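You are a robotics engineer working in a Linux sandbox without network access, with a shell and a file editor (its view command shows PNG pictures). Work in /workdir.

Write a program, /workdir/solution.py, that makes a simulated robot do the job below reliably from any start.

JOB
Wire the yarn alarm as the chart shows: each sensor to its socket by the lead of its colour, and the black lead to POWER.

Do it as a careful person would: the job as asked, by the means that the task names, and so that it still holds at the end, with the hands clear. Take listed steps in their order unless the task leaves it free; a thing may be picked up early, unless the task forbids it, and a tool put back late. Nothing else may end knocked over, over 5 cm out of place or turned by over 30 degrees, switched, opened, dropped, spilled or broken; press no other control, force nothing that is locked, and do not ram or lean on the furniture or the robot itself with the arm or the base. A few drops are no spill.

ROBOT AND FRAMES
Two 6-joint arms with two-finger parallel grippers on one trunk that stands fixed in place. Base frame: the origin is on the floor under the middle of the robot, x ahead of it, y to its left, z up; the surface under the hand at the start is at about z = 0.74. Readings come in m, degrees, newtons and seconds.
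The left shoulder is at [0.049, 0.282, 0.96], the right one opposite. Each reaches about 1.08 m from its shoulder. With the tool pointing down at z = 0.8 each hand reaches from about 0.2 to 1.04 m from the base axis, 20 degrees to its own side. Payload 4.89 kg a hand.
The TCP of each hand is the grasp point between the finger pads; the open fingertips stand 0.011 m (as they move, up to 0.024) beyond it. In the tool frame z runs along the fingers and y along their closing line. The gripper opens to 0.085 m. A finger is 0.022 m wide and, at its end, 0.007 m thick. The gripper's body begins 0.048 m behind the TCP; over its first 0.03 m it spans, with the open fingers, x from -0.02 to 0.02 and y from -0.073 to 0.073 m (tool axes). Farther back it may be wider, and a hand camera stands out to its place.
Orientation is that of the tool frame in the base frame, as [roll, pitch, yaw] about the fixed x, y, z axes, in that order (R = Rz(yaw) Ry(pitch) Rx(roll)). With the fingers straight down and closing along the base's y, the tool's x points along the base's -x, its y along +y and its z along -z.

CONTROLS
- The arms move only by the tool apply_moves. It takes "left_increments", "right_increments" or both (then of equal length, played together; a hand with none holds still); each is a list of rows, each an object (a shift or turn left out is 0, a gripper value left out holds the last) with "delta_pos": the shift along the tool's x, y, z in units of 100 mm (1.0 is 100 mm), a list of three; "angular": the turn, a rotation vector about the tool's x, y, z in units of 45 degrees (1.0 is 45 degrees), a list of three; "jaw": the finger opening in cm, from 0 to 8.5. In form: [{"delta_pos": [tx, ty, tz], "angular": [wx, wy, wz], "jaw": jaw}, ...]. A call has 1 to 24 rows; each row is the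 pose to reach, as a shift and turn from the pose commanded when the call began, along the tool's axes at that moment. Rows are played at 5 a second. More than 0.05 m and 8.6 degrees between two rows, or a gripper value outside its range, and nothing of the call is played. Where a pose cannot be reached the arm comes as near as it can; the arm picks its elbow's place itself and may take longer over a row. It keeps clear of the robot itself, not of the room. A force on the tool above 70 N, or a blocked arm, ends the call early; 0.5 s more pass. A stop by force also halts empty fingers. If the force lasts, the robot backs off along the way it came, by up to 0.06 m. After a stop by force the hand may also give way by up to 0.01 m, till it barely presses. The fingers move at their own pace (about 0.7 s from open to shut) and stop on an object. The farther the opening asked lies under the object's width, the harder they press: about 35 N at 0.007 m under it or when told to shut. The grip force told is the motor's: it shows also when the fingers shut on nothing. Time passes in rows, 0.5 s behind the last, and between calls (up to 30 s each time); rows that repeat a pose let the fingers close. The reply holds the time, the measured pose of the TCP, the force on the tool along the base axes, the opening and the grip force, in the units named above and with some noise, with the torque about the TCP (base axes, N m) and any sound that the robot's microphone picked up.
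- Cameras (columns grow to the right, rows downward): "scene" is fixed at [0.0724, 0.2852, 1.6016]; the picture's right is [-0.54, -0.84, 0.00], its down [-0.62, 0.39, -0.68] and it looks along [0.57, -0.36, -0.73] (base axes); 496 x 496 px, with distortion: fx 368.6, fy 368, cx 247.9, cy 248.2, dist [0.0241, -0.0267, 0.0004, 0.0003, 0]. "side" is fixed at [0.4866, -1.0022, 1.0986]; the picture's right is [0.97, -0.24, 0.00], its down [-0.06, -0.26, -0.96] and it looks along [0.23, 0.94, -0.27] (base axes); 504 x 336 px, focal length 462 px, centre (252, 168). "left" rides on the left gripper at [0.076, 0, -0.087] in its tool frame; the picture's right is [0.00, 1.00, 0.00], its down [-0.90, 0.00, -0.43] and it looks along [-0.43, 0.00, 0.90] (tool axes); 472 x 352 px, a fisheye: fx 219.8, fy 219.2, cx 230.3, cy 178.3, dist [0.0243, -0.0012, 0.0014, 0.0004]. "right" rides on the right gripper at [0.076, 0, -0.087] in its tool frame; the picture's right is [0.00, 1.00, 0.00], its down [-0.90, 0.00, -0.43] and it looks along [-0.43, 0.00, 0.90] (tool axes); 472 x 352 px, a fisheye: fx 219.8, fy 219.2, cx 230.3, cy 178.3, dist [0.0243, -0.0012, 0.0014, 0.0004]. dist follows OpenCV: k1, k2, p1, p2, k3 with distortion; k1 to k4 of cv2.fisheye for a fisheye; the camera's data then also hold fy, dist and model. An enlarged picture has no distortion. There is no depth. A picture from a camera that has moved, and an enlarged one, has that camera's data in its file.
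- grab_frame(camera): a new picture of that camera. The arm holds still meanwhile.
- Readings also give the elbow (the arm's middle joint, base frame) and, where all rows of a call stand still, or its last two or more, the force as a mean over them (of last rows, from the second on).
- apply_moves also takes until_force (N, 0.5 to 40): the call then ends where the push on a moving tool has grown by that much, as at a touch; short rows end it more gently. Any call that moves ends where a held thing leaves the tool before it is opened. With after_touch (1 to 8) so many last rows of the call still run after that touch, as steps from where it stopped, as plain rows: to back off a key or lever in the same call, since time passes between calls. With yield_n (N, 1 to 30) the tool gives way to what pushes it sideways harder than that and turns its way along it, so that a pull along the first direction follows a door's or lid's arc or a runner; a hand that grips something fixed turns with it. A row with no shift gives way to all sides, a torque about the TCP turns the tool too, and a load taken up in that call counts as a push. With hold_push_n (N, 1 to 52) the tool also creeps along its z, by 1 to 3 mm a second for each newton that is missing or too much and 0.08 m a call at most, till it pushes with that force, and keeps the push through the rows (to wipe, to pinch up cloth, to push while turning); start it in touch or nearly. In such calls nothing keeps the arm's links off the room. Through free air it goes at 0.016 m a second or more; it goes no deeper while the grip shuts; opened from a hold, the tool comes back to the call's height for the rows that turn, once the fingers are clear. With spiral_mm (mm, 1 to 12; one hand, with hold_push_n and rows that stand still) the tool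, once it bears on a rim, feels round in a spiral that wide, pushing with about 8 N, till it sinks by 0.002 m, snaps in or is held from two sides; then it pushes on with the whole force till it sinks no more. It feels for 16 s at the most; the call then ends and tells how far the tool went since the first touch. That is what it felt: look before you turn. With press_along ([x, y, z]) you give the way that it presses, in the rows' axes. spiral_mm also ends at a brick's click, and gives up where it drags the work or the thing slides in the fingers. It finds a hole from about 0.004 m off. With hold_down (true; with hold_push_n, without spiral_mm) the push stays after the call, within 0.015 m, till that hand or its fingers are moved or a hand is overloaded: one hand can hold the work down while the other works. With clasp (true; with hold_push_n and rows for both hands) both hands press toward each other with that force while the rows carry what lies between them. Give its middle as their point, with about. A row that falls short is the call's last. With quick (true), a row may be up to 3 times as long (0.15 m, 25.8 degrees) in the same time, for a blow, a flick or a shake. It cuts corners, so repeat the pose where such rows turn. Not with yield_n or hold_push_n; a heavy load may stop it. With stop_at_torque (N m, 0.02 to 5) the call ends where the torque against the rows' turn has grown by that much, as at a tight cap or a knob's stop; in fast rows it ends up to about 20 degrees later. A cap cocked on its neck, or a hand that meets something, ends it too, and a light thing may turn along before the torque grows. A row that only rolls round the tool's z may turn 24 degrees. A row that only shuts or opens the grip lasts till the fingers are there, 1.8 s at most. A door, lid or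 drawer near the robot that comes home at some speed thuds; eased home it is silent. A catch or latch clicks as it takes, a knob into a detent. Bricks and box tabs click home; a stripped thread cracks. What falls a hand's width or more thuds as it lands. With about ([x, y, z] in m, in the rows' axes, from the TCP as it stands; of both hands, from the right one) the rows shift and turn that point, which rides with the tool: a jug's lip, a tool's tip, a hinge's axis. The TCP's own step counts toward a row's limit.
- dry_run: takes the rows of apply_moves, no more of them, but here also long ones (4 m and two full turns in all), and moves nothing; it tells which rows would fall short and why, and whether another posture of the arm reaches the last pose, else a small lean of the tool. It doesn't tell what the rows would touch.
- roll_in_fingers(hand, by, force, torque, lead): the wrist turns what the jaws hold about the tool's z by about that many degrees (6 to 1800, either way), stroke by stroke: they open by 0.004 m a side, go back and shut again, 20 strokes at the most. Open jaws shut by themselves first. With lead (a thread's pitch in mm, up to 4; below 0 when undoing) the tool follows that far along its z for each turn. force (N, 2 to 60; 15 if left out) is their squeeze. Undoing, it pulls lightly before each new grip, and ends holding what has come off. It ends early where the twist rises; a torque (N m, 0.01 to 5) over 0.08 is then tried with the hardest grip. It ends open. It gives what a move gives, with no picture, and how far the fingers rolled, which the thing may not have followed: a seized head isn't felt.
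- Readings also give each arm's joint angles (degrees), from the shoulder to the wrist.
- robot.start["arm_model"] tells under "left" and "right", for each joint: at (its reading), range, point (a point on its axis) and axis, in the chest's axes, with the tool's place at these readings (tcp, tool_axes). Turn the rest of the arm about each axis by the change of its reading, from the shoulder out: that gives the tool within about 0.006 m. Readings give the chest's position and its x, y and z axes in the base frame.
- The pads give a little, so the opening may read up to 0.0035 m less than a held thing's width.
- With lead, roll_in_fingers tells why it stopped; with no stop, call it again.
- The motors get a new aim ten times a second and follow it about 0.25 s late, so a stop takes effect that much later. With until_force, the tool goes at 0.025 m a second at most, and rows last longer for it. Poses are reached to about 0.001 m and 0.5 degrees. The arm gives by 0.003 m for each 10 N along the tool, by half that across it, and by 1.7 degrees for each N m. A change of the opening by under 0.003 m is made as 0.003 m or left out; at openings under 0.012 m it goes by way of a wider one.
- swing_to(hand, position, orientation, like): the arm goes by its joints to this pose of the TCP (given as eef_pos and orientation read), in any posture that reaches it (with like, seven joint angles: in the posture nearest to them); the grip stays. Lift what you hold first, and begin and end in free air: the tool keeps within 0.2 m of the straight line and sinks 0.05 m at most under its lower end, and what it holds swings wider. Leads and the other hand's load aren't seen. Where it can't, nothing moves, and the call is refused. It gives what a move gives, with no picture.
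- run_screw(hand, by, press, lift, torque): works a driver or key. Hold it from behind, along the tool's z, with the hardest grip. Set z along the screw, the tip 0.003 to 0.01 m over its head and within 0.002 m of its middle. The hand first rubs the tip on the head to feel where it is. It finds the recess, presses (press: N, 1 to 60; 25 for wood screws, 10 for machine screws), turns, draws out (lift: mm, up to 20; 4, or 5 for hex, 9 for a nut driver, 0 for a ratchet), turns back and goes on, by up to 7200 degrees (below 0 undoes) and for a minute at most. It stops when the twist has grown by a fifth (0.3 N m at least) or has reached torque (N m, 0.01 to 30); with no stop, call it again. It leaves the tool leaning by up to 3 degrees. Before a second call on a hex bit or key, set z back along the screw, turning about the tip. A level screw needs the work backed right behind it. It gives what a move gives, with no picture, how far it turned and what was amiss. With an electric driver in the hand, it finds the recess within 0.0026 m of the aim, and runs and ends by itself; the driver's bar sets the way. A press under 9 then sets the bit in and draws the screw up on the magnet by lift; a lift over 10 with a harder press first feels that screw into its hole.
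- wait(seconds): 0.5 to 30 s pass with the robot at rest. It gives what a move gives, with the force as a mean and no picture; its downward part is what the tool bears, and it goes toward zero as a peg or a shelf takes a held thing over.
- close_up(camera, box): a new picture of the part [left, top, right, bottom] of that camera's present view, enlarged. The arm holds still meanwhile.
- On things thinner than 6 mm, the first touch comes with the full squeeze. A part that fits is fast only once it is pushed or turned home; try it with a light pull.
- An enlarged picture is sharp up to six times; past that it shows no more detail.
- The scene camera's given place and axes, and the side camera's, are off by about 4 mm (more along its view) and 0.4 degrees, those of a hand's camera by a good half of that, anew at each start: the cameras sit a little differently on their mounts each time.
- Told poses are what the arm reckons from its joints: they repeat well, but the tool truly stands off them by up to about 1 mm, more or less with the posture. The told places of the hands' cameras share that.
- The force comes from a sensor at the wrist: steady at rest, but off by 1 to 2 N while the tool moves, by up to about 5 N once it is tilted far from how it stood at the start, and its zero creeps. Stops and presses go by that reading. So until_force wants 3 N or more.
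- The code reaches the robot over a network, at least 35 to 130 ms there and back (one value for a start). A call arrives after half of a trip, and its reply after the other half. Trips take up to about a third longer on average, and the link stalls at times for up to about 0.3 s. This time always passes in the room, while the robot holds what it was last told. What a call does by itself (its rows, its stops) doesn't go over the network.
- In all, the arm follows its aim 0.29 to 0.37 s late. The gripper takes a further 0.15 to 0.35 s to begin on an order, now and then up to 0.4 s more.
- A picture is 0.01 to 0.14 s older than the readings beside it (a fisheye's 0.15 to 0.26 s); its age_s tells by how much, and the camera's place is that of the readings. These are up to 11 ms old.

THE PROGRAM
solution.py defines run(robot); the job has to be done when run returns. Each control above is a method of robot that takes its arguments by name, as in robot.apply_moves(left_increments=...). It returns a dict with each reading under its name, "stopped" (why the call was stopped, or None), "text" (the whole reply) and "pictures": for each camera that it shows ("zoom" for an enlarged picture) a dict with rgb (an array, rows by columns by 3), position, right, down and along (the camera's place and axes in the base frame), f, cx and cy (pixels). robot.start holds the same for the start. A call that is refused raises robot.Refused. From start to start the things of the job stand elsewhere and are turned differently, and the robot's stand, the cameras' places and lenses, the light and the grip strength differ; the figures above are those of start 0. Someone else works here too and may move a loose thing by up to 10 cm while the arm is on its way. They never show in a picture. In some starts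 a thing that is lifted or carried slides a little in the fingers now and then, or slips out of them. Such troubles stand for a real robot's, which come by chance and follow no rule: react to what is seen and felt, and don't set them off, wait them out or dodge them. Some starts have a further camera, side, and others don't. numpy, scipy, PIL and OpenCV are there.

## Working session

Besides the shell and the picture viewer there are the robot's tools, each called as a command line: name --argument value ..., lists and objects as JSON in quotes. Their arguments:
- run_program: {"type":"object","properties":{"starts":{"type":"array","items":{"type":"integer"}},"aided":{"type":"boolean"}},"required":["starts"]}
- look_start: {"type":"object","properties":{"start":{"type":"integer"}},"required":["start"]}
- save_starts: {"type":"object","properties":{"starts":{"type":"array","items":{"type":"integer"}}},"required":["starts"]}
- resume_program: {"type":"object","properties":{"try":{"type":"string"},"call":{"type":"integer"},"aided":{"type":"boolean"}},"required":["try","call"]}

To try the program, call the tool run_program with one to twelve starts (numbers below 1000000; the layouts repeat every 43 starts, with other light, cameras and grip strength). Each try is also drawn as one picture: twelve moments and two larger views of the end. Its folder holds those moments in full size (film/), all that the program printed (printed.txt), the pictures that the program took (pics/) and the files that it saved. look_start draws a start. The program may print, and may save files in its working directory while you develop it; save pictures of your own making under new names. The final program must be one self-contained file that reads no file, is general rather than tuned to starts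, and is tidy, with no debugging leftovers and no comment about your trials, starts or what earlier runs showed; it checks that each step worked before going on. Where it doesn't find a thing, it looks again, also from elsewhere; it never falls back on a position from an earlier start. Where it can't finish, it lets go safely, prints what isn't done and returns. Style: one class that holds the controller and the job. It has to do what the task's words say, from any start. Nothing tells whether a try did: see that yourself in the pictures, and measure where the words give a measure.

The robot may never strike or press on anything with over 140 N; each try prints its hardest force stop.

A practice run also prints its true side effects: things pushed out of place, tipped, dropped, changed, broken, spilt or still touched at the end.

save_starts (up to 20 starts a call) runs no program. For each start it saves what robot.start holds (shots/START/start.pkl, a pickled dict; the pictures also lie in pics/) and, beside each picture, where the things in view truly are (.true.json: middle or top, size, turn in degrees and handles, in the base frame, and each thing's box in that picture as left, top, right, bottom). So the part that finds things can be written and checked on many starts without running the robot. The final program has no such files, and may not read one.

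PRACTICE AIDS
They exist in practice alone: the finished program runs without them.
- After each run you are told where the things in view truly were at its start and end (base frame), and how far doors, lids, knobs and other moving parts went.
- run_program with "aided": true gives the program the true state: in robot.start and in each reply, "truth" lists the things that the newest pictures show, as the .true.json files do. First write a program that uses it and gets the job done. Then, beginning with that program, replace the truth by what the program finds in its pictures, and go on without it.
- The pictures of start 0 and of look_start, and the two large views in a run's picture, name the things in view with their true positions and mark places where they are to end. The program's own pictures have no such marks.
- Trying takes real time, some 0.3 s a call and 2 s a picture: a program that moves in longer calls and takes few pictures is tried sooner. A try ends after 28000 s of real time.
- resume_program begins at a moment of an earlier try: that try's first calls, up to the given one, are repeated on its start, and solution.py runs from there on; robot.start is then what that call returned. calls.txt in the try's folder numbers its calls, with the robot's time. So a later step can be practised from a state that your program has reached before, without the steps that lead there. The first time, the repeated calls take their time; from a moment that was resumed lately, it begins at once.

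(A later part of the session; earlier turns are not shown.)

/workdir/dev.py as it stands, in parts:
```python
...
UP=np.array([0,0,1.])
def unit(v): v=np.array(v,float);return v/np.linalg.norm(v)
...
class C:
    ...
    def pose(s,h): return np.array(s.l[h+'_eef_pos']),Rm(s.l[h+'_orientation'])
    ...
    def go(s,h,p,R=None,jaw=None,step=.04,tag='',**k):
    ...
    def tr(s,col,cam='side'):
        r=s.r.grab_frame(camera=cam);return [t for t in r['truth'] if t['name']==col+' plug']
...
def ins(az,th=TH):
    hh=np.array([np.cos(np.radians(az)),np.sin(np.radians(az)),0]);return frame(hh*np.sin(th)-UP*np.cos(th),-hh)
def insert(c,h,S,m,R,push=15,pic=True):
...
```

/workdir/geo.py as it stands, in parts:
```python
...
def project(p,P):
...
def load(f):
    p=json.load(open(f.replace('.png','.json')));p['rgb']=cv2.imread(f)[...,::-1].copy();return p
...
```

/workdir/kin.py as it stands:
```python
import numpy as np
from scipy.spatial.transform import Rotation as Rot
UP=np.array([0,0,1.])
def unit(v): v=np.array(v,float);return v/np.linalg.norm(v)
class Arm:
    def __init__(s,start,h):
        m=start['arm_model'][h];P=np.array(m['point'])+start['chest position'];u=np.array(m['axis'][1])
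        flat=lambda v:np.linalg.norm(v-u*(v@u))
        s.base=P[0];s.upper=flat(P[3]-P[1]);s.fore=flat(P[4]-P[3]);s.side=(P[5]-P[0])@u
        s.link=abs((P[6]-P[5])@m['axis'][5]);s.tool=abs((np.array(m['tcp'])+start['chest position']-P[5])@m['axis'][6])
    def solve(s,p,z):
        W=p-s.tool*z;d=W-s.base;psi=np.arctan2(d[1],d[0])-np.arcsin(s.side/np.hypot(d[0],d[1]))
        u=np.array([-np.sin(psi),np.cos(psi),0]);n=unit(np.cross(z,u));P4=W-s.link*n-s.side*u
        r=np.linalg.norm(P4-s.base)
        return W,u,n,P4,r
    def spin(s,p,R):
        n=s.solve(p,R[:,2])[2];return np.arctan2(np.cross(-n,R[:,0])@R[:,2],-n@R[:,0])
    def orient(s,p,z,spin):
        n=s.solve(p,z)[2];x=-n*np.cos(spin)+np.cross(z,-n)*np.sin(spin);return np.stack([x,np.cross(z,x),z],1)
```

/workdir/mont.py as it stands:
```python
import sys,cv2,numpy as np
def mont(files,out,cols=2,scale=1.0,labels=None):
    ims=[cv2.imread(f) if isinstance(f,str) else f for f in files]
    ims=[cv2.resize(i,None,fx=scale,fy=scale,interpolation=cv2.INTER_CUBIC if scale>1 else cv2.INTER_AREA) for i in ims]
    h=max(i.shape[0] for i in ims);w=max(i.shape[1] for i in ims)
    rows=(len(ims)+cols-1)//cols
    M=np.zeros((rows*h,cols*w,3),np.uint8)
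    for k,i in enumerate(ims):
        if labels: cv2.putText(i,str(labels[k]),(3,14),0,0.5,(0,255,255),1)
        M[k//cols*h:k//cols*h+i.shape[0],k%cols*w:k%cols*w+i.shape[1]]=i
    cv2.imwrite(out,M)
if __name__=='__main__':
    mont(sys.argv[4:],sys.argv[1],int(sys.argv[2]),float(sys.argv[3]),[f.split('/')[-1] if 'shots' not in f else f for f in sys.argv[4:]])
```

run_program --starts '[0,3,8,11,20,21,23,29,30,36]' --aided true

```text
start 0: the program ran to its end; ended at 44 s after 53 calls; force stops 0; side effects: none; picture: runs/008_start0/film.png
truly, at the start (base frame, m): red lead middle [0.678, -0.447, 0.743]; red plug middle [0.628, -0.349, 0.746], turned -171.0 degrees; red plug middle [0.674, -0.337, 0.746], turned 38.0 degrees; yellow lead middle [0.772, 0.394, 0.744]; yellow plug middle [0.746, 0.288, 0.747], turned -134.0 degrees; yellow plug middle [0.795, 0.286, 0.747], turned -20.0 degrees; blue lead middle [0.611, 0.335, 0.743]; blue plug middle [0.61, 0.226, 0.746], turned -174.0 degrees; blue plug middle [0.657, 0.236, 0.746], turned 20.0 degrees; green lead middle [0.784, 0.296, 0.743]; green plug middle [0.798, 0.187, 0.746], turned 26.0 degrees; green plug middle [0.843, 0.203, 0.746], turned 47.0 degrees; orange lead middle [0.752, -0.344, 0.743]; orange plug middle [0.684, -0.258, 0.746], turned -161.0 degrees; orange plug middle [0.727, -0.238, 0.746], turned -174.0 degrees; power lead middle [0.842, -0.413, 0.742]
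truly, at the end (base frame, m): red lead middle [0.678, -0.447, 0.743]; red plug middle [0.628, -0.349, 0.746], turned -171.0 degrees; red plug middle [0.674, -0.337, 0.746], turned 38.0 degrees; yellow lead middle [0.772, 0.394, 0.744]; yellow plug middle [0.746, 0.288, 0.747], turned -134.0 degrees; yellow plug middle [0.795, 0.286, 0.747], turned -20.0 degrees; blue lead middle [0.611, 0.335, 0.743]; blue plug middle [0.61, 0.226, 0.746], turned -174.0 degrees; blue plug middle [0.657, 0.236, 0.746], turned 20.0 degrees; green lead middle [0.784, 0.296, 0.743]; green plug middle [0.798, 0.187, 0.746], turned 26.0 degrees; green plug middle [0.843, 0.203, 0.746], turned 47.0 degrees; orange lead middle [0.752, -0.344, 0.743]; orange plug middle [0.684, -0.258, 0.746], turned -161.0 degrees; orange plug middle [0.727, -0.238, 0.746], turned -174.0 degrees; power lead middle [0.842, -0.413, 0.742]
rig about 0.68 -0.04999999999999999

start 3: the program ran to its end; ended at 46 s after 53 calls; force stops 0; side effects: none; picture: runs/008_start3/film.png
truly, at the start (base frame, m): red lead middle [0.687, -0.417, 0.743]; red plug middle [0.638, -0.32, 0.746], turned -171.0 degrees; red plug middle [0.685, -0.31, 0.746], turned 27.0 degrees; yellow lead middle [0.811, 0.207, 0.743]; yellow plug middle [0.822, 0.098, 0.746], turned -175.0 degrees; yellow plug middle [0.867, 0.113, 0.746], turned -169.0 degrees; blue lead middle [0.682, 0.218, 0.743]; blue plug middle [0.628, 0.124, 0.746], turned 8.0 degrees; blue plug middle [0.674, 0.107, 0.746], turned 3.0 degrees; green lead middle [0.707, 0.299, 0.744]; green plug middle [0.686, 0.19, 0.746], turned -4.0 degrees; green plug middle [0.737, 0.194, 0.746], turned 5.0 degrees; orange lead middle [0.712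, -0.509, 0.743]; orange plug middle [0.704, -0.4, 0.746], turned 166.0 degrees; orange plug middle [0.751, -0.407, 0.746], turned 150.0 degrees; power lead middle [0.84, -0.473, 0.742]
truly, at the end (base frame, m): red lead middle [0.687, -0.417, 0.743]; red plug middle [0.638, -0.32, 0.746], turned -171.0 degrees; red plug middle [0.685, -0.31, 0.746], turned 27.0 degrees; yellow lead middle [0.811, 0.207, 0.743]; yellow plug middle [0.822, 0.098, 0.746], turned -175.0 degrees; yellow plug middle [0.867, 0.113, 0.746], turned -169.0 degrees; blue lead middle [0.682, 0.218, 0.743]; blue plug middle [0.628, 0.124, 0.746], turned 8.0 degrees; blue plug middle [0.674, 0.107, 0.746], turned 3.0 degrees; green lead middle [0.707, 0.299, 0.744]; green plug middle [0.686, 0.19, 0.746], turned -4.0 degrees; green plug middle [0.737, 0.194, 0.746], turned 5.0 degrees; orange lead middle [0.712, -0.509, 0.743]; orange plug middle [0.704, -0.4, 0.746], turned 166.0 degrees; orange plug middle [0.751, -0.407, 0.746], turned 150.0 degrees; power lead middle [0.84, -0.473, 0.742]
rig about 0.68 -0.10000000000000003

start 8: the program ran to its end; ended at 41 s after 53 calls; force stops 0; side effects: none; picture: runs/008_start8/film.png
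truly, at the start (base frame, m): red lead middle [0.754, -0.361, 0.743]; red plug middle [0.727, -0.255, 0.746], turned 177.0 degrees; red plug middle [0.774, -0.254, 0.746], turned 25.0 degrees; yellow lead middle [0.906, 0.28, 0.743]; yellow plug middle [0.936, 0.176, 0.746], turned 153.0 degrees; yellow plug middle [0.979, 0.198, 0.746], turned -174.0 degrees; blue lead middle [0.783, 0.313, 0.743]; blue plug middle [0.739, 0.212, 0.746], turned 161.0 degrees; blue plug middle [0.787, 0.205, 0.746], turned -2.0 degrees; green lead middle [0.878, 0.361, 0.744]; green plug middle [0.84, 0.261, 0.746], turned 171.0 degrees; green plug middle [0.873, 0.252, 0.746], turned 170.0 degrees; orange lead middle [0.892, -0.43, 0.743]; orange plug middle [0.831, -0.339, 0.746], turned -166.0 degrees; orange plug middle [0.876, -0.321, 0.746], turned -179.0 degrees; power lead middle [0.949, -0.408, 0.744]
truly, at the end (base frame, m): red lead middle [0.754, -0.361, 0.743]; red plug middle [0.727, -0.255, 0.746], turned 177.0 degrees; red plug middle [0.774, -0.254, 0.746], turned 25.0 degrees; yellow lead middle [0.906, 0.28, 0.743]; yellow plug middle [0.936, 0.176, 0.746], turned 153.0 degrees; yellow plug middle [0.979, 0.198, 0.746], turned -174.0 degrees; blue lead middle [0.783, 0.313, 0.743]; blue plug middle [0.739, 0.212, 0.746], turned 161.0 degrees; blue plug middle [0.787, 0.205, 0.746], turned -2.0 degrees; green lead middle [0.878, 0.361, 0.744]; green plug middle [0.84, 0.261, 0.746], turned 171.0 degrees; green plug middle [0.873, 0.252, 0.746], turned 170.0 degrees; orange lead middle [0.892, -0.43, 0.743]; orange plug middle [0.831, -0.339, 0.746], turned -166.0 degrees; orange plug middle [0.876, -0.321, 0.746], turned -179.0 degrees; power lead middle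 [0.949, -0.408, 0.744]
rig about 0.7799999999999999 -0.04999999999999999

start 11: the program ran to its end; ended at 43 s after 53 calls; force stops 0; side effects: none; picture: runs/008_start11/film.png
truly, at the start (base frame, m): red lead middle [0.66, -0.321, 0.743]; red plug middle [0.623, -0.222, 0.746], turned 41.0 degrees; red plug middle [0.669, -0.209, 0.746], turned 107.0 degrees; yellow lead middle [0.842, 0.288, 0.743]; yellow plug middle [0.829, 0.18, 0.746], turned 173.0 degrees; yellow plug middle [0.877, 0.185, 0.746], turned 179.0 degrees; blue lead middle [0.647, 0.385, 0.743]; blue plug middle [0.614, 0.281, 0.746], turned 168.0 degrees; blue plug middle [0.662, 0.277, 0.746], turned 3.0 degrees; green lead middle [0.786, 0.392, 0.743]; green plug middle [0.734, 0.295, 0.746], turned -12.0 degrees; green plug middle [0.78, 0.282, 0.746], turned 147.0 degrees; orange lead middle [0.681, -0.383, 0.744]; orange plug middle [0.658, -0.275, 0.746], turned -180.0 degrees; orange plug middle [0.706, -0.277, 0.746], turned 178.0 degrees; power lead middle [0.86, -0.379, 0.742]
truly, at the end (base frame, m): red lead middle [0.66, -0.321, 0.743]; red plug middle [0.623, -0.222, 0.746], turned 41.0 degrees; red plug middle [0.669, -0.209, 0.746], turned 107.0 degrees; yellow lead middle [0.842, 0.288, 0.743]; yellow plug middle [0.829, 0.18, 0.746], turned 173.0 degrees; yellow plug middle [0.877, 0.185, 0.746], turned 179.0 degrees; blue lead middle [0.647, 0.385, 0.743]; blue plug middle [0.614, 0.281, 0.746], turned 168.0 degrees; blue plug middle [0.662, 0.277, 0.746], turned 3.0 degrees; green lead middle [0.786, 0.392, 0.743]; green plug middle [0.734, 0.295, 0.746], turned -12.0 degrees; green plug middle [0.78, 0.282, 0.746], turned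 147.0 degrees; orange lead middle [0.681, -0.383, 0.744]; orange plug middle [0.658, -0.275, 0.746], turned -180.0 degrees; orange plug middle [0.706, -0.277, 0.746], turned 178.0 degrees; power lead middle [0.86, -0.379, 0.742]
rig about 0.68 0.0

start 20: the program ran to its end; ended at 42 s after 53 calls; force stops 0; side effects: none; picture: runs/008_start20/film.png
truly, at the start (base frame, m): red lead middle [0.583, -0.376, 0.74]; red plug middle [0.622, -0.273, 0.746], turned -34.0 degrees; red plug middle [0.662, -0.3, 0.746], turned -34.0 degrees; yellow lead middle [0.843, 0.313, 0.743]; yellow plug middle [0.832, 0.204, 0.746], turned 174.0 degrees; yellow plug middle [0.88, 0.21, 0.746], turned -180.0 degrees; blue lead middle [0.681, 0.335, 0.743]; blue plug middle [0.621, 0.244, 0.746], turned 147.0 degrees; blue plug middle [0.666, 0.227, 0.746], turned -10.0 degrees; green lead middle [0.73, 0.395, 0.744]; green plug middle [0.734, 0.287, 0.747], turned 7.0 degrees; green plug middle [0.781, 0.297, 0.746], turned 16.0 degrees; orange lead middle [0.782, -0.333, 0.743]; orange plug middle [0.714, -0.247, 0.746], turned -161.0 degrees; orange plug middle [0.757, -0.226, 0.746], turned -178.0 degrees; power lead middle [0.826, -0.35, 0.744]
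truly, at the end (base frame, m): red lead middle [0.583, -0.376, 0.74]; red plug middle [0.622, -0.273, 0.746], turned -34.0 degrees; red plug middle [0.662, -0.3, 0.746], turned -34.0 degrees; yellow lead middle [0.843, 0.313, 0.743]; yellow plug middle [0.832, 0.204, 0.746], turned 174.0 degrees; yellow plug middle [0.88, 0.21, 0.746], turned -180.0 degrees; blue lead middle [0.681, 0.335, 0.743]; blue plug middle [0.621, 0.244, 0.746], turned 147.0 degrees; blue plug middle [0.666, 0.227, 0.746], turned -10.0 degrees; green lead middle [0.73, 0.395, 0.744]; green plug middle [0.734, 0.287, 0.747], turned 7.0 degrees; green plug middle [0.781, 0.297, 0.746], turned 16.0 degrees; orange lead middle [0.782, -0.333, 0.743]; orange plug middle [0.714, -0.247, 0.746], turned -161.0 degrees; orange plug middle [0.757, -0.226, 0.746], turned -178.0 degrees; power lead middle [0.826, -0.35, 0.744]
rig about 0.68 0.0

start 21: the program ran to its end; ended at 47 s after 53 calls; force stops 0; side effects: none; picture: runs/008_start21/film.png
truly, at the start (base frame, m): red lead middle [0.75, -0.326, 0.743]; red plug middle [0.68, -0.242, 0.746], turned -158.0 degrees; red plug middle [0.723, -0.22, 0.746], turned 50.0 degrees; yellow lead middle [0.834, 0.309, 0.744]; yellow plug middle [0.866, 0.206, 0.746], turned -149.0 degrees; yellow plug middle [0.908, 0.227, 0.746], turned -151.0 degrees; blue lead middle [0.696, 0.311, 0.743]; blue plug middle [0.664, 0.207, 0.746], turned 163.0 degrees; blue plug middle [0.712, 0.203, 0.746], turned 8.0 degrees; green lead middle [0.762, 0.368, 0.743]; green plug middle [0.745, 0.259, 0.746], turned 17.0 degrees; green plug middle [0.793, 0.264, 0.747], turned -81.0 degrees; orange lead middle [0.918, -0.252, 0.743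]; orange plug middle [0.908, -0.143, 0.746], turned 166.0 degrees; orange plug middle [0.955, -0.149, 0.746], turned 157.0 degrees; power lead middle [0.891, -0.357, 0.743]
truly, at the end (base frame, m): red lead middle [0.75, -0.326, 0.743]; red plug middle [0.68, -0.242, 0.746], turned -158.0 degrees; red plug middle [0.723, -0.22, 0.746], turned 50.0 degrees; yellow lead middle [0.834, 0.309, 0.744]; yellow plug middle [0.866, 0.206, 0.746], turned -149.0 degrees; yellow plug middle [0.908, 0.227, 0.746], turned -151.0 degrees; blue lead middle [0.696, 0.311, 0.743]; blue plug middle [0.664, 0.207, 0.746], turned 163.0 degrees; blue plug middle [0.712, 0.203, 0.746], turned 8.0 degrees; green lead middle [0.762, 0.368, 0.743]; green plug middle [0.745, 0.259, 0.746], turned 17.0 degrees; green plug middle [0.793, 0.264, 0.747], turned -81.0 degrees; orange lead middle [0.918, -0.252, 0.743]; orange plug middle [0.908, -0.143, 0.746], turned 166.0 degrees; orange plug middle [0.955, -0.149, 0.746], turned 157.0 degrees; power lead middle [0.891, -0.357, 0.743]
rig about 0.73 0.0

start 23: the program ran to its end; ended at 43 s after 53 calls; force stops 0; side effects: none; picture: runs/008_start23/film.png
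truly, at the start (base frame, m): red lead middle [0.636, -0.308, 0.743]; red plug middle [0.609, -0.202, 0.746], turned 176.0 degrees; red plug middle [0.656, -0.2, 0.746], turned 6.0 degrees; yellow lead middle [0.862, 0.369, 0.743]; yellow plug middle [0.836, 0.263, 0.746], turned 166.0 degrees; yellow plug middle [0.884, 0.262, 0.746], turned 172.0 degrees; blue lead middle [0.615, 0.412, 0.743]; blue plug middle [0.631, 0.304, 0.746], turned -164.0 degrees; blue plug middle [0.676, 0.322, 0.746], turned 30.0 degrees; green lead middle [0.754, 0.465, 0.743]; green plug middle [0.751, 0.356, 0.746], turned 15.0 degrees; green plug middle [0.798, 0.365, 0.746], turned 171.0 degrees; orange lead middle [0.667, -0.185, 0.743]; orange plug middle [0.629, -0.089, 0.746], turned 141.0 degrees; orange plug middle [0.668, -0.116, 0.746], turned 49.0 degrees; power lead middle [0.854, -0.269, 0.742]
truly, at the end (base frame, m): red lead middle [0.636, -0.308, 0.743]; red plug middle [0.609, -0.202, 0.746], turned 176.0 degrees; red plug middle [0.656, -0.2, 0.746], turned 6.0 degrees; yellow lead middle [0.862, 0.369, 0.743]; yellow plug middle [0.836, 0.263, 0.746], turned 166.0 degrees; yellow plug middle [0.884, 0.262, 0.746], turned 172.0 degrees; blue lead middle [0.615, 0.412, 0.743]; blue plug middle [0.631, 0.304, 0.746], turned -164.0 degrees; blue plug middle [0.676, 0.322, 0.746], turned 30.0 degrees; green lead middle [0.754, 0.465, 0.743]; green plug middle [0.751, 0.356, 0.746], turned 15.0 degrees; green plug middle [0.798, 0.365, 0.746], turned 171.0 degrees; orange lead middle [0.667, -0.185, 0.743]; orange plug middle [0.629, -0.089, 0.746], turned 141.0 degrees; orange plug middle [0.668, -0.116, 0.746], turned 49.0 degrees; power lead middle [0.854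, -0.269, 0.742]
rig about 0.68 0.09999999999999998

start 29: the program ran to its end; ended at 41 s after 53 calls; force stops 0; side effects: none; picture: runs/008_start29/film.png
truly, at the start (base frame, m): red lead middle [0.764, -0.421, 0.743]; red plug middle [0.721, -0.32, 0.746], turned -175.0 degrees; red plug middle [0.768, -0.311, 0.746], turned 31.0 degrees; yellow lead middle [0.991, 0.316, 0.743]; yellow plug middle [0.925, 0.228, 0.746], turned 143.0 degrees; yellow plug middle [0.969, 0.209, 0.746], turned 149.0 degrees; blue lead middle [0.697, 0.33, 0.742]; blue plug middle [0.715, 0.222, 0.746], turned -158.0 degrees; blue plug middle [0.759, 0.24, 0.746], turned -159.0 degrees; green lead middle [0.861, 0.316, 0.743]; green plug middle [0.825, 0.213, 0.746], turned -2.0 degrees; green plug middle [0.872, 0.207, 0.746], turned 154.0 degrees; orange lead middle [0.842, -0.464, 0.743]; orange plug middle [0.827, -0.356, 0.746], turned 168.0 degrees; orange plug middle [0.875, -0.36, 0.746], turned 155.0 degrees; power lead middle [0.949, -0.418, 0.742]
truly, at the end (base frame, m): red lead middle [0.764, -0.421, 0.743]; red plug middle [0.721, -0.32, 0.746], turned -175.0 degrees; red plug middle [0.768, -0.311, 0.746], turned 31.0 degrees; yellow lead middle [0.991, 0.316, 0.743]; yellow plug middle [0.925, 0.228, 0.746], turned 143.0 degrees; yellow plug middle [0.969, 0.209, 0.746], turned 149.0 degrees; blue lead middle [0.697, 0.33, 0.742]; blue plug middle [0.715, 0.222, 0.746], turned -158.0 degrees; blue plug middle [0.759, 0.24, 0.746], turned -159.0 degrees; green lead middle [0.861, 0.316, 0.743]; green plug middle [0.825, 0.213, 0.746], turned -2.0 degrees; green plug middle [0.872, 0.207, 0.746], turned 154.0 degrees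; orange lead middle [0.842, -0.464, 0.743]; orange plug middle [0.827, -0.356, 0.746], turned 168.0 degrees; orange plug middle [0.875, -0.36, 0.746], turned 155.0 degrees; power lead middle [0.949, -0.418, 0.742]
rig about 0.7799999999999999 -0.04999999999999999

start 30: the program ran to its end; ended at 39 s after 53 calls; force stops 0; side effects: none; picture: runs/008_start30/film.png
truly, at the start (base frame, m): red lead middle [0.754, -0.256, 0.743]; red plug middle [0.729, -0.149, 0.746], turned 176.0 degrees; red plug middle [0.777, -0.149, 0.746], turned 21.0 degrees; yellow lead middle [1.032, 0.36, 0.743]; yellow plug middle [0.952, 0.284, 0.746], turned 133.0 degrees; yellow plug middle [0.992, 0.257, 0.746], turned 139.0 degrees; blue lead middle [0.731, 0.457, 0.743]; blue plug middle [0.721, 0.348, 0.746], turned 179.0 degrees; blue plug middle [0.768, 0.354, 0.746], turned 15.0 degrees; green lead middle [0.843, 0.506, 0.743]; green plug middle [0.845, 0.396, 0.746], turned 18.0 degrees; green plug middle [0.891, 0.408, 0.746], turned 174.0 degrees; orange lead middle [0.831, -0.314, 0.743]; orange plug middle [0.825, -0.205, 0.746], turned 164.0 degrees; orange plug middle [0.872, -0.212, 0.746], turned 151.0 degrees; power lead middle [0.925, -0.248, 0.742]
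truly, at the end (base frame, m): red lead middle [0.754, -0.256, 0.743]; red plug middle [0.729, -0.149, 0.746], turned 176.0 degrees; red plug middle [0.777, -0.149, 0.746], turned 21.0 degrees; yellow lead middle [1.032, 0.36, 0.743]; yellow plug middle [0.952, 0.284, 0.746], turned 133.0 degrees; yellow plug middle [0.992, 0.257, 0.746], turned 139.0 degrees; blue lead middle [0.731, 0.457, 0.743]; blue plug middle [0.721, 0.348, 0.746], turned 179.0 degrees; blue plug middle [0.768, 0.354, 0.746], turned 15.0 degrees; green lead middle [0.843, 0.506, 0.743]; green plug middle [0.845, 0.396, 0.746], turned 18.0 degrees; green plug middle [0.891, 0.408, 0.746], turned 174.0 degrees; orange lead middle [0.831, -0.314, 0.743]; orange plug middle [0.825, -0.205, 0.746], turned 164.0 degrees; orange plug middle [0.872, -0.212, 0.746], turned 151.0 degrees; power lead middle [0.925, -0.248, 0.742]
rig about 0.7799999999999999 0.09999999999999998

start 36: the program ran to its end; ended at 40 s after 53 calls; force stops 0; side effects: none; picture: runs/008_start36/film.png
truly, at the start (base frame, m): red lead middle [0.766, -0.439, 0.743]; red plug middle [0.729, -0.344, 0.746], turned -161.0 degrees; red plug middle [0.774, -0.326, 0.746], turned 29.0 degrees; yellow lead middle [0.916, 0.26, 0.743]; yellow plug middle [0.903, 0.151, 0.746], turned 173.0 degrees; yellow plug middle [0.951, 0.156, 0.746], turned 179.0 degrees; blue lead middle [0.788, 0.312, 0.743]; blue plug middle [0.738, 0.216, 0.746], turned 0.0 degrees; blue plug middle [0.775, 0.205, 0.746], turned -10.0 degrees; green lead middle [0.786, 0.24, 0.743]; green plug middle [0.754, 0.133, 0.746], turned 176.0 degrees; green plug middle [0.802, 0.133, 0.746], turned 173.0 degrees; orange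 lead middle [0.817, -0.51, 0.743]; orange plug middle [0.815, -0.401, 0.746], turned 161.0 degrees; orange plug middle [0.862, -0.41, 0.746], turned 148.0 degrees; power lead middle [0.955, -0.46, 0.742]
truly, at the end (base frame, m): red lead middle [0.766, -0.439, 0.743]; red plug middle [0.729, -0.344, 0.746], turned -161.0 degrees; red plug middle [0.774, -0.326, 0.746], turned 29.0 degrees; yellow lead middle [0.916, 0.26, 0.743]; yellow plug middle [0.903, 0.151, 0.746], turned 173.0 degrees; yellow plug middle [0.951, 0.156, 0.746], turned 179.0 degrees; blue lead middle [0.788, 0.312, 0.743]; blue plug middle [0.738, 0.216, 0.746], turned 0.0 degrees; blue plug middle [0.775, 0.205, 0.746], turned -10.0 degrees; green lead middle [0.786, 0.24, 0.743]; green plug middle [0.754, 0.133, 0.746], turned 176.0 degrees; green plug middle [0.802, 0.133, 0.746], turned 173.0 degrees; orange lead middle [0.817, -0.51, 0.743]; orange plug middle [0.815, -0.401, 0.746], turned 161.0 degrees; orange plug middle [0.862, -0.41, 0.746], turned 148.0 degrees; power lead middle [0.955, -0.46, 0.742]
rig about 0.7799999999999999 -0.10000000000000003
```

```bash
cd /workdir; python3 - <<'E'
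import pickle,numpy as np
from mont import mont
ims=[]
for s in (11,21,30):
    D=pickle.load(open(f'runs/008_start{s}/data.pkl','rb'))
    g=lambda i,j=None:(D[i]['full'] if j is None else D[i]['z'][j])['rgb'][...,::-1].copy()
    ims+=[g(0),g(0,0),g(1,0),g(6,0),g(7,0)]
mont(ims,'v/a.png',5,.8)
E
```

```text
(no output)
```

View /workdir/v/a.png

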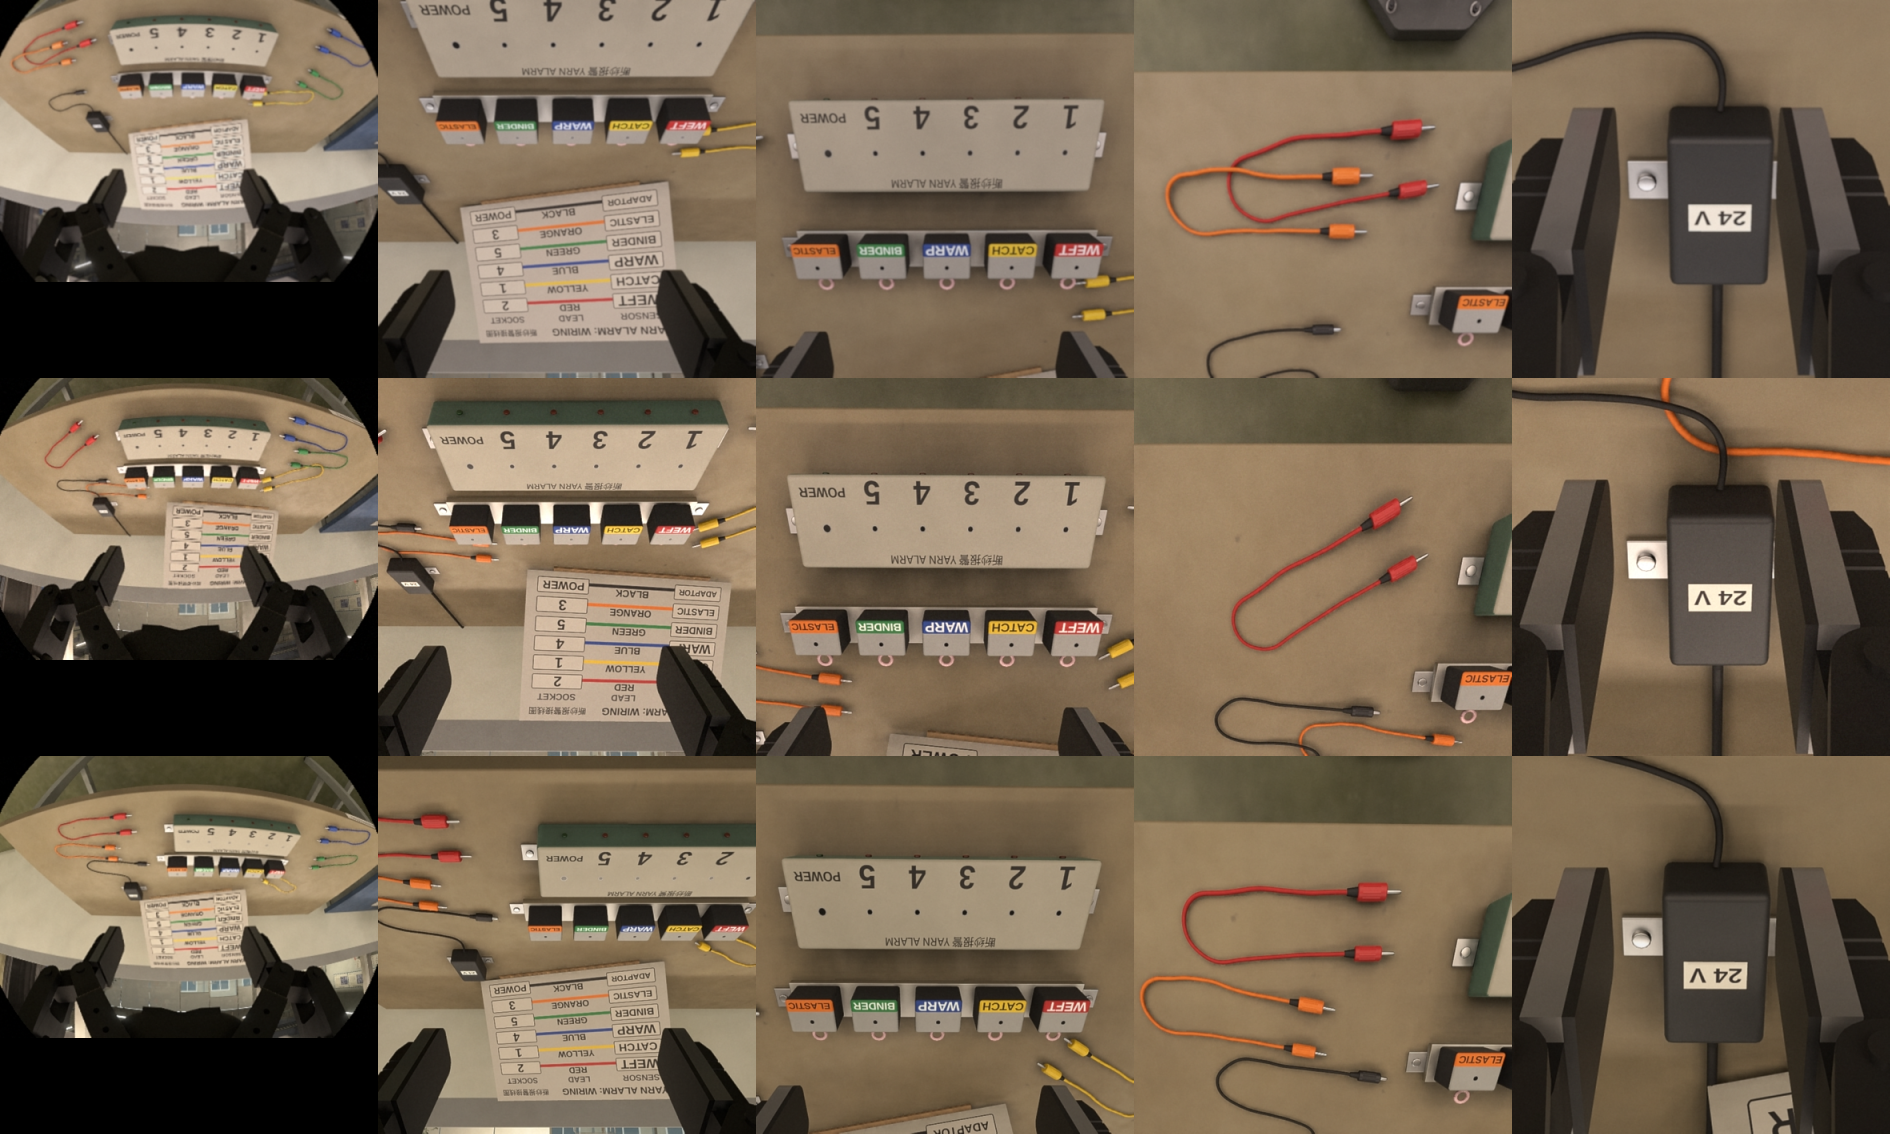

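```bash
cd /workdir
python3 - <<'E'
import pickle,numpy as np,cv2,glob,json,collections
from geo import *
S=collections.defaultdict(list)
for s in range(40):
    st=pickle.load(open(f'shots/{s}/start.pkl','rb'))
    for h in ('left','right'):
        p=st['pictures'][h];T=json.load(open(f'shots/{s}/pics/000_{h}.true.json'))['things'];hsv=cv2.cvtColor(p['rgb'].astype(np.float32)/255,cv2.COLOR_RGB2HSV)
        for t in T:
            if 'plug' in t['name'] and 'box' in t:
                u=project(p,t['centre'])
                if np.hypot(*(u-[230,178]))<130 and u[1]<200:
                    a=hsv[int(u[1])-1:int(u[1])+3,int(u[0])-1:int(u[0])+3].reshape(-1,3);S[t['name']].append(a[np.argmax(a[:,1])])
        lead=[t for t in T if t['name']==('blue lead' if h=='left' else 'red lead')]
        if lead:
            u=project(p,lead[0]['centre']).astype(int)
            if 20<u[0]<450 and 20<u[1]<200:S['table'].append(np.median(hsv[u[1]-10:u[1]+10,u[0]-10:u[0]+10].reshape(-1,3),0))
np.set_printoptions(precision=2,suppress=True)
for k,v in S.items():
    v=np.array(v);v[:,0]=(v[:,0]+60)%360-60;print(k,len(v),*np.percentile(v,[0,5,50,95,100],axis=0).T)
E
```

```text
blue plug 62 [223.72 224.3  225.87 228.52 233.6 ] [0.44 0.49 0.56 0.62 0.63] [0.4  0.48 0.65 0.78 0.83]
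table 71 [24.   32.14 37.14 44.1  49.55] [0.14 0.17 0.29 0.38 0.4 ] [0.54 0.56 0.67 0.82 0.9 ]
red plug 68 [-1.86 -0.65  2.28  4.8   5.45] [0.57 0.62 0.68 0.74 0.78] [0.48 0.67 0.77 0.95 1.  ]
orange plug 31 [21.55 21.78 24.08 25.67 26.51] [0.53 0.65 0.7  0.76 0.8 ] [0.75 0.79 0.86 0.96 1.  ]
green plug 22 [105.63 107.55 127.99 132.83 135.48] [0.41 0.42 0.47 0.49 0.5 ] [0.47 0.49 0.56 0.65 0.65]
yellow plug 3 [42.31 42.75 46.71 48.38 48.57] [0.68 0.68 0.7  0.71 0.71] [0.93 0.93 0.96 0.97 0.97]
```

```bash
cd /workdir; cat > t_bundle.py <<'E'
import pickle,numpy as np,cv2,sys
from geo import *
from dev import Rot,unit
from scipy.optimize import least_squares
np.set_printoptions(precision=2,suppress=True,linewidth=170)
def spot(pic,P,reach=.006):
    res=.00025;n=int((reach+.006)/res);g=np.arange(-n,n+1)*res
    G=P+np.stack([*np.meshgrid(g,g,indexing='ij'),np.zeros((2*n+1,)*2)],-1);uv=project(pic,G).astype(np.float32)
    if uv.min()<0 or uv.max()>471:return None
    im=cv2.remap(pic['rgb'].astype(np.float32).mean(2),uv[...,0],uv[...,1],cv2.INTER_CUBIC)
    r=np.hypot(*np.meshgrid(g[n-20:n+21],g[n-20:n+21]));core=(r<.002)*1.;ring=((r>.0036)&(r<.005))*1.
    f=lambda a,k:cv2.filter2D(a,-1,k/k.sum())
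    m=f(im,ring);sd=np.sqrt(np.maximum(f(im*im,ring)-m*m,0));c=(m-f(im,core)-2*sd)/m
    c[np.linalg.norm(G-P,axis=-1)>reach]=-1
    i=np.unravel_index(c.argmax(),c.shape)
    if c[i]<.12:return None
    w=np.clip(m[i]-im-.3*(m[i]-f(im,core)[i]),0,None)*(np.linalg.norm(G-G[i],axis=-1)<.0036)
    return (G*w[...,None]).sum((0,1))/w.sum()
def fix(pic,m):
    q=dict(pic);A=np.stack([pic['right'],pic['down'],pic['along']],1);q['position']=pic['position']+A@m[:3]
    A=A@Rot.from_rotvec(m[3:]).as_matrix();q['right'],q['down'],q['along']=A.T;return q
def solve(s,use=range(5),verbose=True):
    D=pickle.load(open(f'runs/008_start{s}/data.pkl','rb'))
    X,Y=map(float,open(f'runs/008_start{s}/printed.txt').read().split()[2:4])
    H=np.array([[X,Y+.11-.044*i,.78] for i in range(6)]+[[X+.111,Y+.136-.068*i,.79] for i in range(5)])
    obs=[];V=[d for d in D if d['tag'][:3]=='rig' and int(d['tag'][3]) in use]
    for k,d in enumerate(V):
        for z in d['z']:
            for j,P in enumerate(H):
                q=spot(z,P,.008)
                if q is not None: obs.append((k,int(d['h']=='left'),z,j,project(z,q)))
    G={}
    for o in obs:G.setdefault(id(o[2]),[]).append(o)
    def res(x):
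        h=H+x[:33].reshape(11,3)*1e-3;m=x[33:45].reshape(2,6)*[.002,.002,.002,.004,.004,.004];o=x[45:].reshape(-1,3)*.0005;r=[]
        for g in G.values():
            k,s,z=g[0][:3];r.append((project(fix(z,m[s]),h[[a[3] for a in g]]+o[k])-[a[4] for a in g]).ravel()/z['f']/.0005)
        return np.concatenate(r+[x[33:],x[:33]/30])
    r=least_squares(res,np.zeros(45+3*len(V)),loss='soft_l1');x=r.x
    m=x[33:45].reshape(2,6)*[.002,.002,.002,.004,.004,.004];h=H+x[:33].reshape(11,3)*1e-3
    if verbose:
        print(s,np.bincount([o[0] for o in obs]),'rms',r.fun[:2*len(obs)].std(),'off',np.abs(x[45:]).max()*.5,'mount',(m*1000).ravel())
        print('   B',x[:18].reshape(6,3).mean(0),x[:18].reshape(6,3).std(0),'S',x[18:33].reshape(5,3).mean(0),x[18:33].reshape(5,3).std(0))
    return D,m,h
if __name__=='__main__':
    out={}
    for s in (0,3,8,11,20,21,23,29,30,36):
        D,m,h=solve(s);out[s]=(m,h);_,m2,h2=solve(s,(0,2,3),False);print('   3 views diff',((m2-m)*1000).ravel(),(h2-h).mean(0)*1000)
    pickle.dump(out,open('cal.pkl','wb'))
E
python3 t_bundle.py
```

```text
0 [11 12 11 11  6 11 12 11 11  6] rms 0.389284605323413 off 0.7569714750612215 mount [ 1.01 -1.51  2.75 -1.76 -3.11 -2.23 -0.36  0.01 -2.41  2.37 -0.12 -0.26]
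   B [-0.33 -1.01 -0.35] [0.06 0.48 0.12] S [-0.1  -0.96 -0.12] [0.03 0.63 0.15]
   3 views diff [-0.66  0.15  0.03 -0.6   2.36  1.18 -0.37  0.26 -0.02 -0.1   1.7   0.76] [0.01 0.01 1.33]
3 [11 12 11 11  7 11 12 11 11  9] rms 0.4202393834229007 off 0.4131279645629361 mount [-0.37 -0.08  0.2   1.34 -1.36  3.58  0.26 -0.38  0.03  2.06  3.49  1.45]
   B [-1.54 -0.28  0.87] [0.08 0.02 0.05] S [-0.4  -0.42  0.44] [0.15 0.17 0.04]
   3 views diff [-0.3   0.05  0.19 -0.23  1.42 -1.94 -0.29  0.1   0.06 -0.03  1.54 -1.9 ] [ 0.01 -0.04  0.42]
8 [11 12 11 11  6 11 12 11 11  8] rms 0.36964889647927957 off 0.9288317210640145 mount [ 1.85  0.39  3.61  0.7   0.26 -3.06  0.53 -0.78 -0.38  1.04 -1.46 -0.81]
   B [ 0.2  -0.95  0.09] [0.12 0.45 0.14] S [ 0.65 -0.82 -0.38] [0.15 0.45 0.1 ]
   3 views diff [-0.12  0.6  -1.12 -0.6   0.27  2.14  0.04  0.93 -1.03  0.54 -0.09  2.  ] [-0.16  0.15  2.45]
11 [11 12 11 11 10 11 12 11 11 11] rms 0.7451891173134864 off 0.7300400182521323 mount [ 1.18 -1.05 -2.25  0.26 -3.57  1.94  0.62  1.76  1.17 -5.57  2.2  -3.74]
   B [-2.1   0.41 -0.76] [0.02 0.55 0.09] S [-0.25  0.41 -0.94] [0.08 0.77 0.09]
   3 views diff [ 0.27  0.18  0.38  0.74 -0.99 -1.7   0.45  0.31  0.12  1.67 -1.41 -0.36] [-0.11 -0.03 -0.09]
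20 [11 12 11 11 11 11 12 11 11 11] rms 0.6706660156902209 off 0.6165720759873291 mount [-2.3   0.72  0.32 -2.17  2.12  3.93 -1.31 -0.71 -0.1   0.15 -0.36 -2.24]
   B [-1.71  0.34 -0.06] [0.05 0.13 0.19] S [-0.37  0.36 -0.43] [0.03 0.32 0.14]
   3 views diff [-0.56  0.06  0.43 -0.7   1.46  0.73 -0.55  0.37  0.45  0.04  2.57  1.24] [-0.08  0.07  1.75]
21 [11 12 11 11  6 11 12 11 11  7] rms 0.428054689005557 off 0.45756112426328965 mount [ 0.97 -0.08  2.23 -1.29  2.02 -0.49 -0.46  1.48 -1.39 -0.19  4.48 -4.56]
   B [-1.49  0.93  0.29] [0.1  0.12 0.2 ] S [-0.65  1.05  0.09] [0.02 0.11 0.12]
   3 views diff [-0.1  -0.02  0.1  -0.55 -0.62  2.29 -0.07  0.12 -0.03  0.43 -0.49  2.73] [-0.11 -0.01  0.59]
23 [11 12 11 11 11 11 12 11 11 11] rms 0.5496814043549639 off 1.2568565954341986 mount [-0.8   2.13  3.16  1.67 -2.23  0.39  0.89 -0.88  1.22 -5.53 -2.59 -3.59]
   B [-1.04 -0.94  1.39] [0.01 0.03 0.07] S [ 0.09 -0.98  1.14] [0.09 0.18 0.07]
   3 views diff [-0.24 -0.46 -1.07 -2.74  0.11  0.68 -0.6  -0.02 -0.77 -0.48  1.82  0.3 ] [ 0.05  0.1  -0.27]
29 [11 12 11 11 11 11 12 11 11 11] rms 0.487478152046555 off 1.2491038344315406 mount [ 0.33  1.99  2.94  1.44  3.17  1.99 -0.14 -2.6  -0.73  4.44  0.64  0.24]
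   B [-0.6  -0.06  1.13] [0.08 0.5  0.23] S [-0.1  -0.06  0.31] [0.1  0.42 0.23]
   3 views diff [ 0.77  0.96 -1.11 -2.06 -1.94 -1.12  0.1   1.07 -0.43 -1.54 -0.69 -1.3 ] [0.14 0.28 4.43]
30 [11 12 11 11  6 11 12 11 11  8] rms 0.5388696253350049 off 1.1632764310618378 mount [ 1.55  0.17  0.87 -1.21  1.78  3.48 -0.11 -1.2   4.78  1.81 -4.31  2.95]
   B [-2.13 -0.44  1.76] [0.26 0.02 0.09] S [-0.87 -0.87  1.05] [0.41 0.23 0.1 ]
   3 views diff [-1.1   1.7  -0.93 -0.22  2.64 -2.28 -1.1   1.42 -2.14 -0.82  4.49 -2.03] [-0.23 -0.52  5.34]
36 [11 12 11 11  9 11 12 11 11 11] rms 0.85811365145699 off 0.31853650534637906 mount [-0.07 -1.21  4.52  2.42 -2.14  4.33 -0.25  1.45 -2.04 -0.75  4.25  5.35]
   B [-0.01  0.5  -0.18] [0.25 0.22 0.16] S [1.23 0.02 0.26] [0.29 0.31 0.22]
   3 views diff [-1.27  0.32 -1.34 -1.32  5.77 -1.94 -0.25 -0.12 -1.24 -1.67  1.58 -3.51] [-0.11  0.11  1.66]
```

```bash
cd /workdir; cat > t_fing.py <<'E'
from t_bundle import *
from mont import mont
cal=pickle.load(open('cal.pkl','rb'));ims=[];res=.0001
for s in cal:
    D=pickle.load(open(f'runs/008_start{s}/data.pkl','rb'))
    for d in D:
        if d['tag']=='zone':
            p,R=d['pose'];row=[]
            for m in (np.zeros(6),cal[s][0][int(d['h']=='left')]):
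                z=fix(d['z'][2],m);Z,Y=np.meshgrid(np.arange(.02,0,-res),np.arange(-.058,.058,res),indexing='ij')
                uv=project(z,p+np.stack([Z*0+.011,Y,Z],-1)@R.T).astype(np.float32)
                im=cv2.remap(z['rgb'],uv[...,0],uv[...,1],cv2.INTER_CUBIC);g=cv2.GaussianBlur(im.astype(np.float32),(0,0),3)[...,0]
                o=[]
                for sg in (-1,1):
                    c=np.abs(Y[0]-sg*.0465)<.001;pr=np.gradient(g[:,c].mean(1));i=pr[30:150].argmin()+30;o.append(Z[i,0])
                    q=np.gradient(g[i+15:i+25].mean(0))*sg;c=np.abs(Y[0]-sg*.050)<.0035;o.append(Y[0][c][q[c].argmax()])
                row+=[(o[0]+o[2])/2,o[0]-o[2],(o[1]+o[3])/2,(o[3]-o[1])/2]
            print(s,d['h'],d['op'],np.array(row)*1000)
            if len(ims)<4: ims.append(im[...,::-1].copy())
mont(ims,'v/a.png',1,1)
E
python3 t_fing.py
```

```text
0 right 0.0853 [ 5.6  -0.2  -1.65 48.95  8.7  -0.6  -0.95 48.95]
0 left 0.0853 [ 9.55  0.1  -0.7  48.2   9.4   0.   -1.05 49.15]
3 right 0.0853 [11.35 -6.1   0.8  50.3   9.45 -0.7   1.4  51.8 ]
3 left 0.0853 [ 5.85 -0.3  -2.65 50.45  6.95  0.1  -2.05 50.85]
8 right 0.0851 [ 6.4   0.4   0.55 47.15  6.85 -0.1   0.25 48.15]
8 left 0.0851 [ 7.    0.   -1.55 48.05  8.55 -0.3  -1.45 48.55]
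11 right 0.0851 [ 7.6  -0.6   0.85 48.95  8.85 -0.3  -1.15 47.75]
11 left 0.0851 [12.55  1.1   1.9  49.4   8.6   0.6   0.35 50.05]
20 right 0.0852 [ 9.   -0.6   1.1  47.7   7.45  0.1   1.9  49.8 ]
20 left 0.0852 [ 8.15  0.9   1.45 49.35  9.35  0.5   0.2  49.9 ]
21 right 0.0853 [ 9.6   0.2  -0.6  50.6  10.05  0.1   0.7  49.8 ]
21 left 0.0853 [12.1   1.2   0.4  50.2   9.05  0.5   0.75 49.55]
23 right 0.0853 [ 9.    0.4   1.65 49.05  6.4   0.4   0.25 46.85]
23 left 0.0853 [ 5.65  0.7  -1.35 48.95  6.45  0.1  -0.55 48.75]
29 right 0.0853 [10.55 -1.5   2.35 48.95  7.85 -0.7   0.6  49.1 ]
29 left 0.0853 [ 8.6  -6.2   1.85 48.45  9.05  0.5  -0.2  48.6 ]
30 right 0.0851 [ 6.45 -0.3   0.2  47.4   6.2   0.4  -0.75 49.45]
30 left 0.0851 [ 7.15  1.5  -0.8  51.9   7.45  0.7  -0.6  49.7 ]
36 right 0.0853 [11.35  9.3   1.7  48.4   6.95 -0.1  -0.2  48.7 ]
36 left 0.0853 [ 9.8  -0.2   0.1  49.4   6.55  0.7   0.1  49.  ]
```

View /workdir/v/a.png

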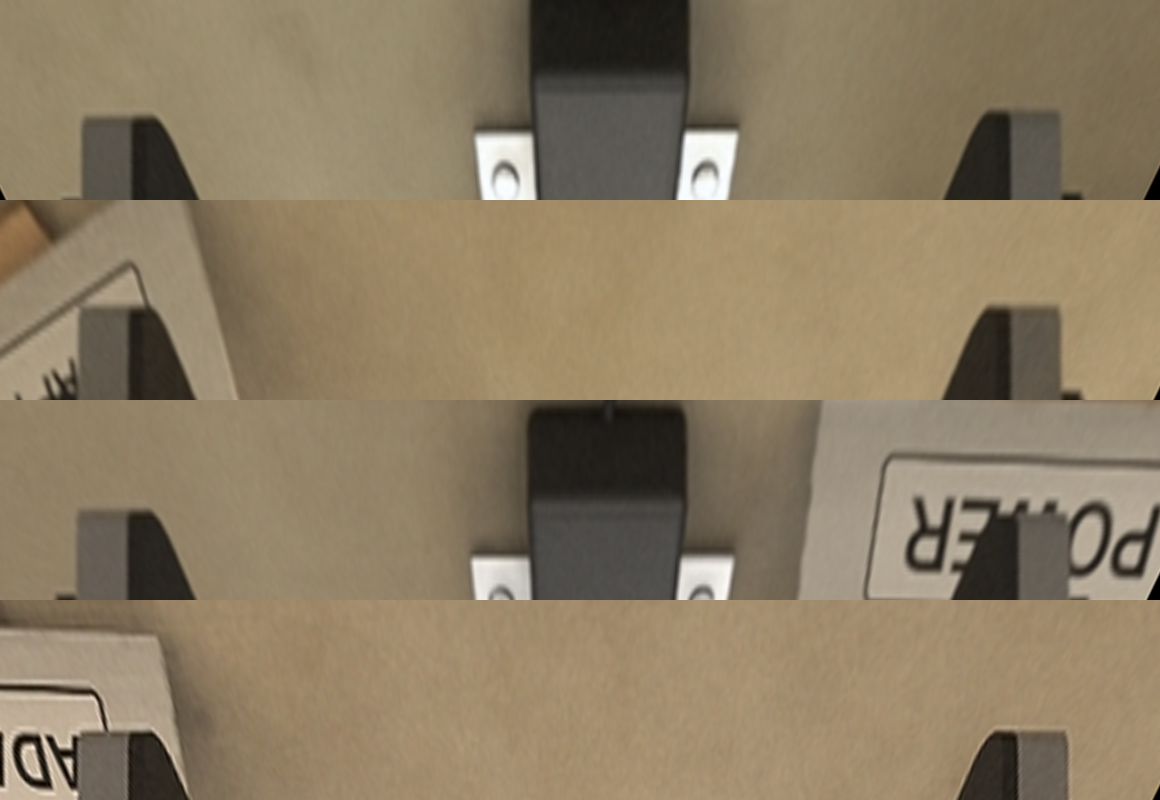

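```bash
cd /workdir
cat > solution.py <<'E'
import sys;sys.path.insert(0,'/workdir')
from dev import *
def run(robot):
    c=C(robot);say=c.say;c.say=lambda *a:None
    c.l=robot.wait(seconds=.5)
    m1=np.array([-0.0058,0,0.0276]);S=np.array([.7912,.0178,.79]);R=ins(-70);h='left'
    hh=unit(R[:,2]*[1,1,0]);lat=R[:,1]
    for a,b,sp in [(1.5,0,4),(-1.5,0,4),(0,1.5,4),(2.5,0,4),(-2.5,0,4),(0,2.5,4),(4,0,5),(-4,0,5),(0,-4,5),(6,0,8),(-6,0,8)]:
        T=S+(a*hh+b*lat)*.001
        c.go(h,T+UP*.04-R@m1,R);c.go(h,T+UP*.029-R@m1,R)
        p,Rr=c.pose(h);m=Rr.T@(np.array(max(c.tr('yellow'),key=lambda t:t['centre'][0])['centre'])-p)
        c.go(h,T+UP*.018-R@m1,R,until_force=3,step=.002)
        p,Rr=c.pose(h);z0=(p+Rr@m1-S)*1000;t=c.l['clock']
        c.l=robot.apply_moves(left_increments=[{}]*3,hold_push_n=8,spiral_mm=sp,press_along=list(Rr.T@-UP))
        p,Rr=c.pose(h);T=max(c.tr('yellow'),key=lambda t:t['centre'][0])
        print(a,b,'m',np.round(m*1000,1),'touch',np.round(z0,1),'end',np.round((p+Rr@m1-S)*1000,1),c.l['left_orientation'],round(c.l['clock']-t,1),c.l['stopped'][29:70],T['centre'],T['tilt'],c.l['left_wrist_force'])
        c.go(h,p+UP*.02,Rr,step=.004)
E
```

```text
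(no output)
```

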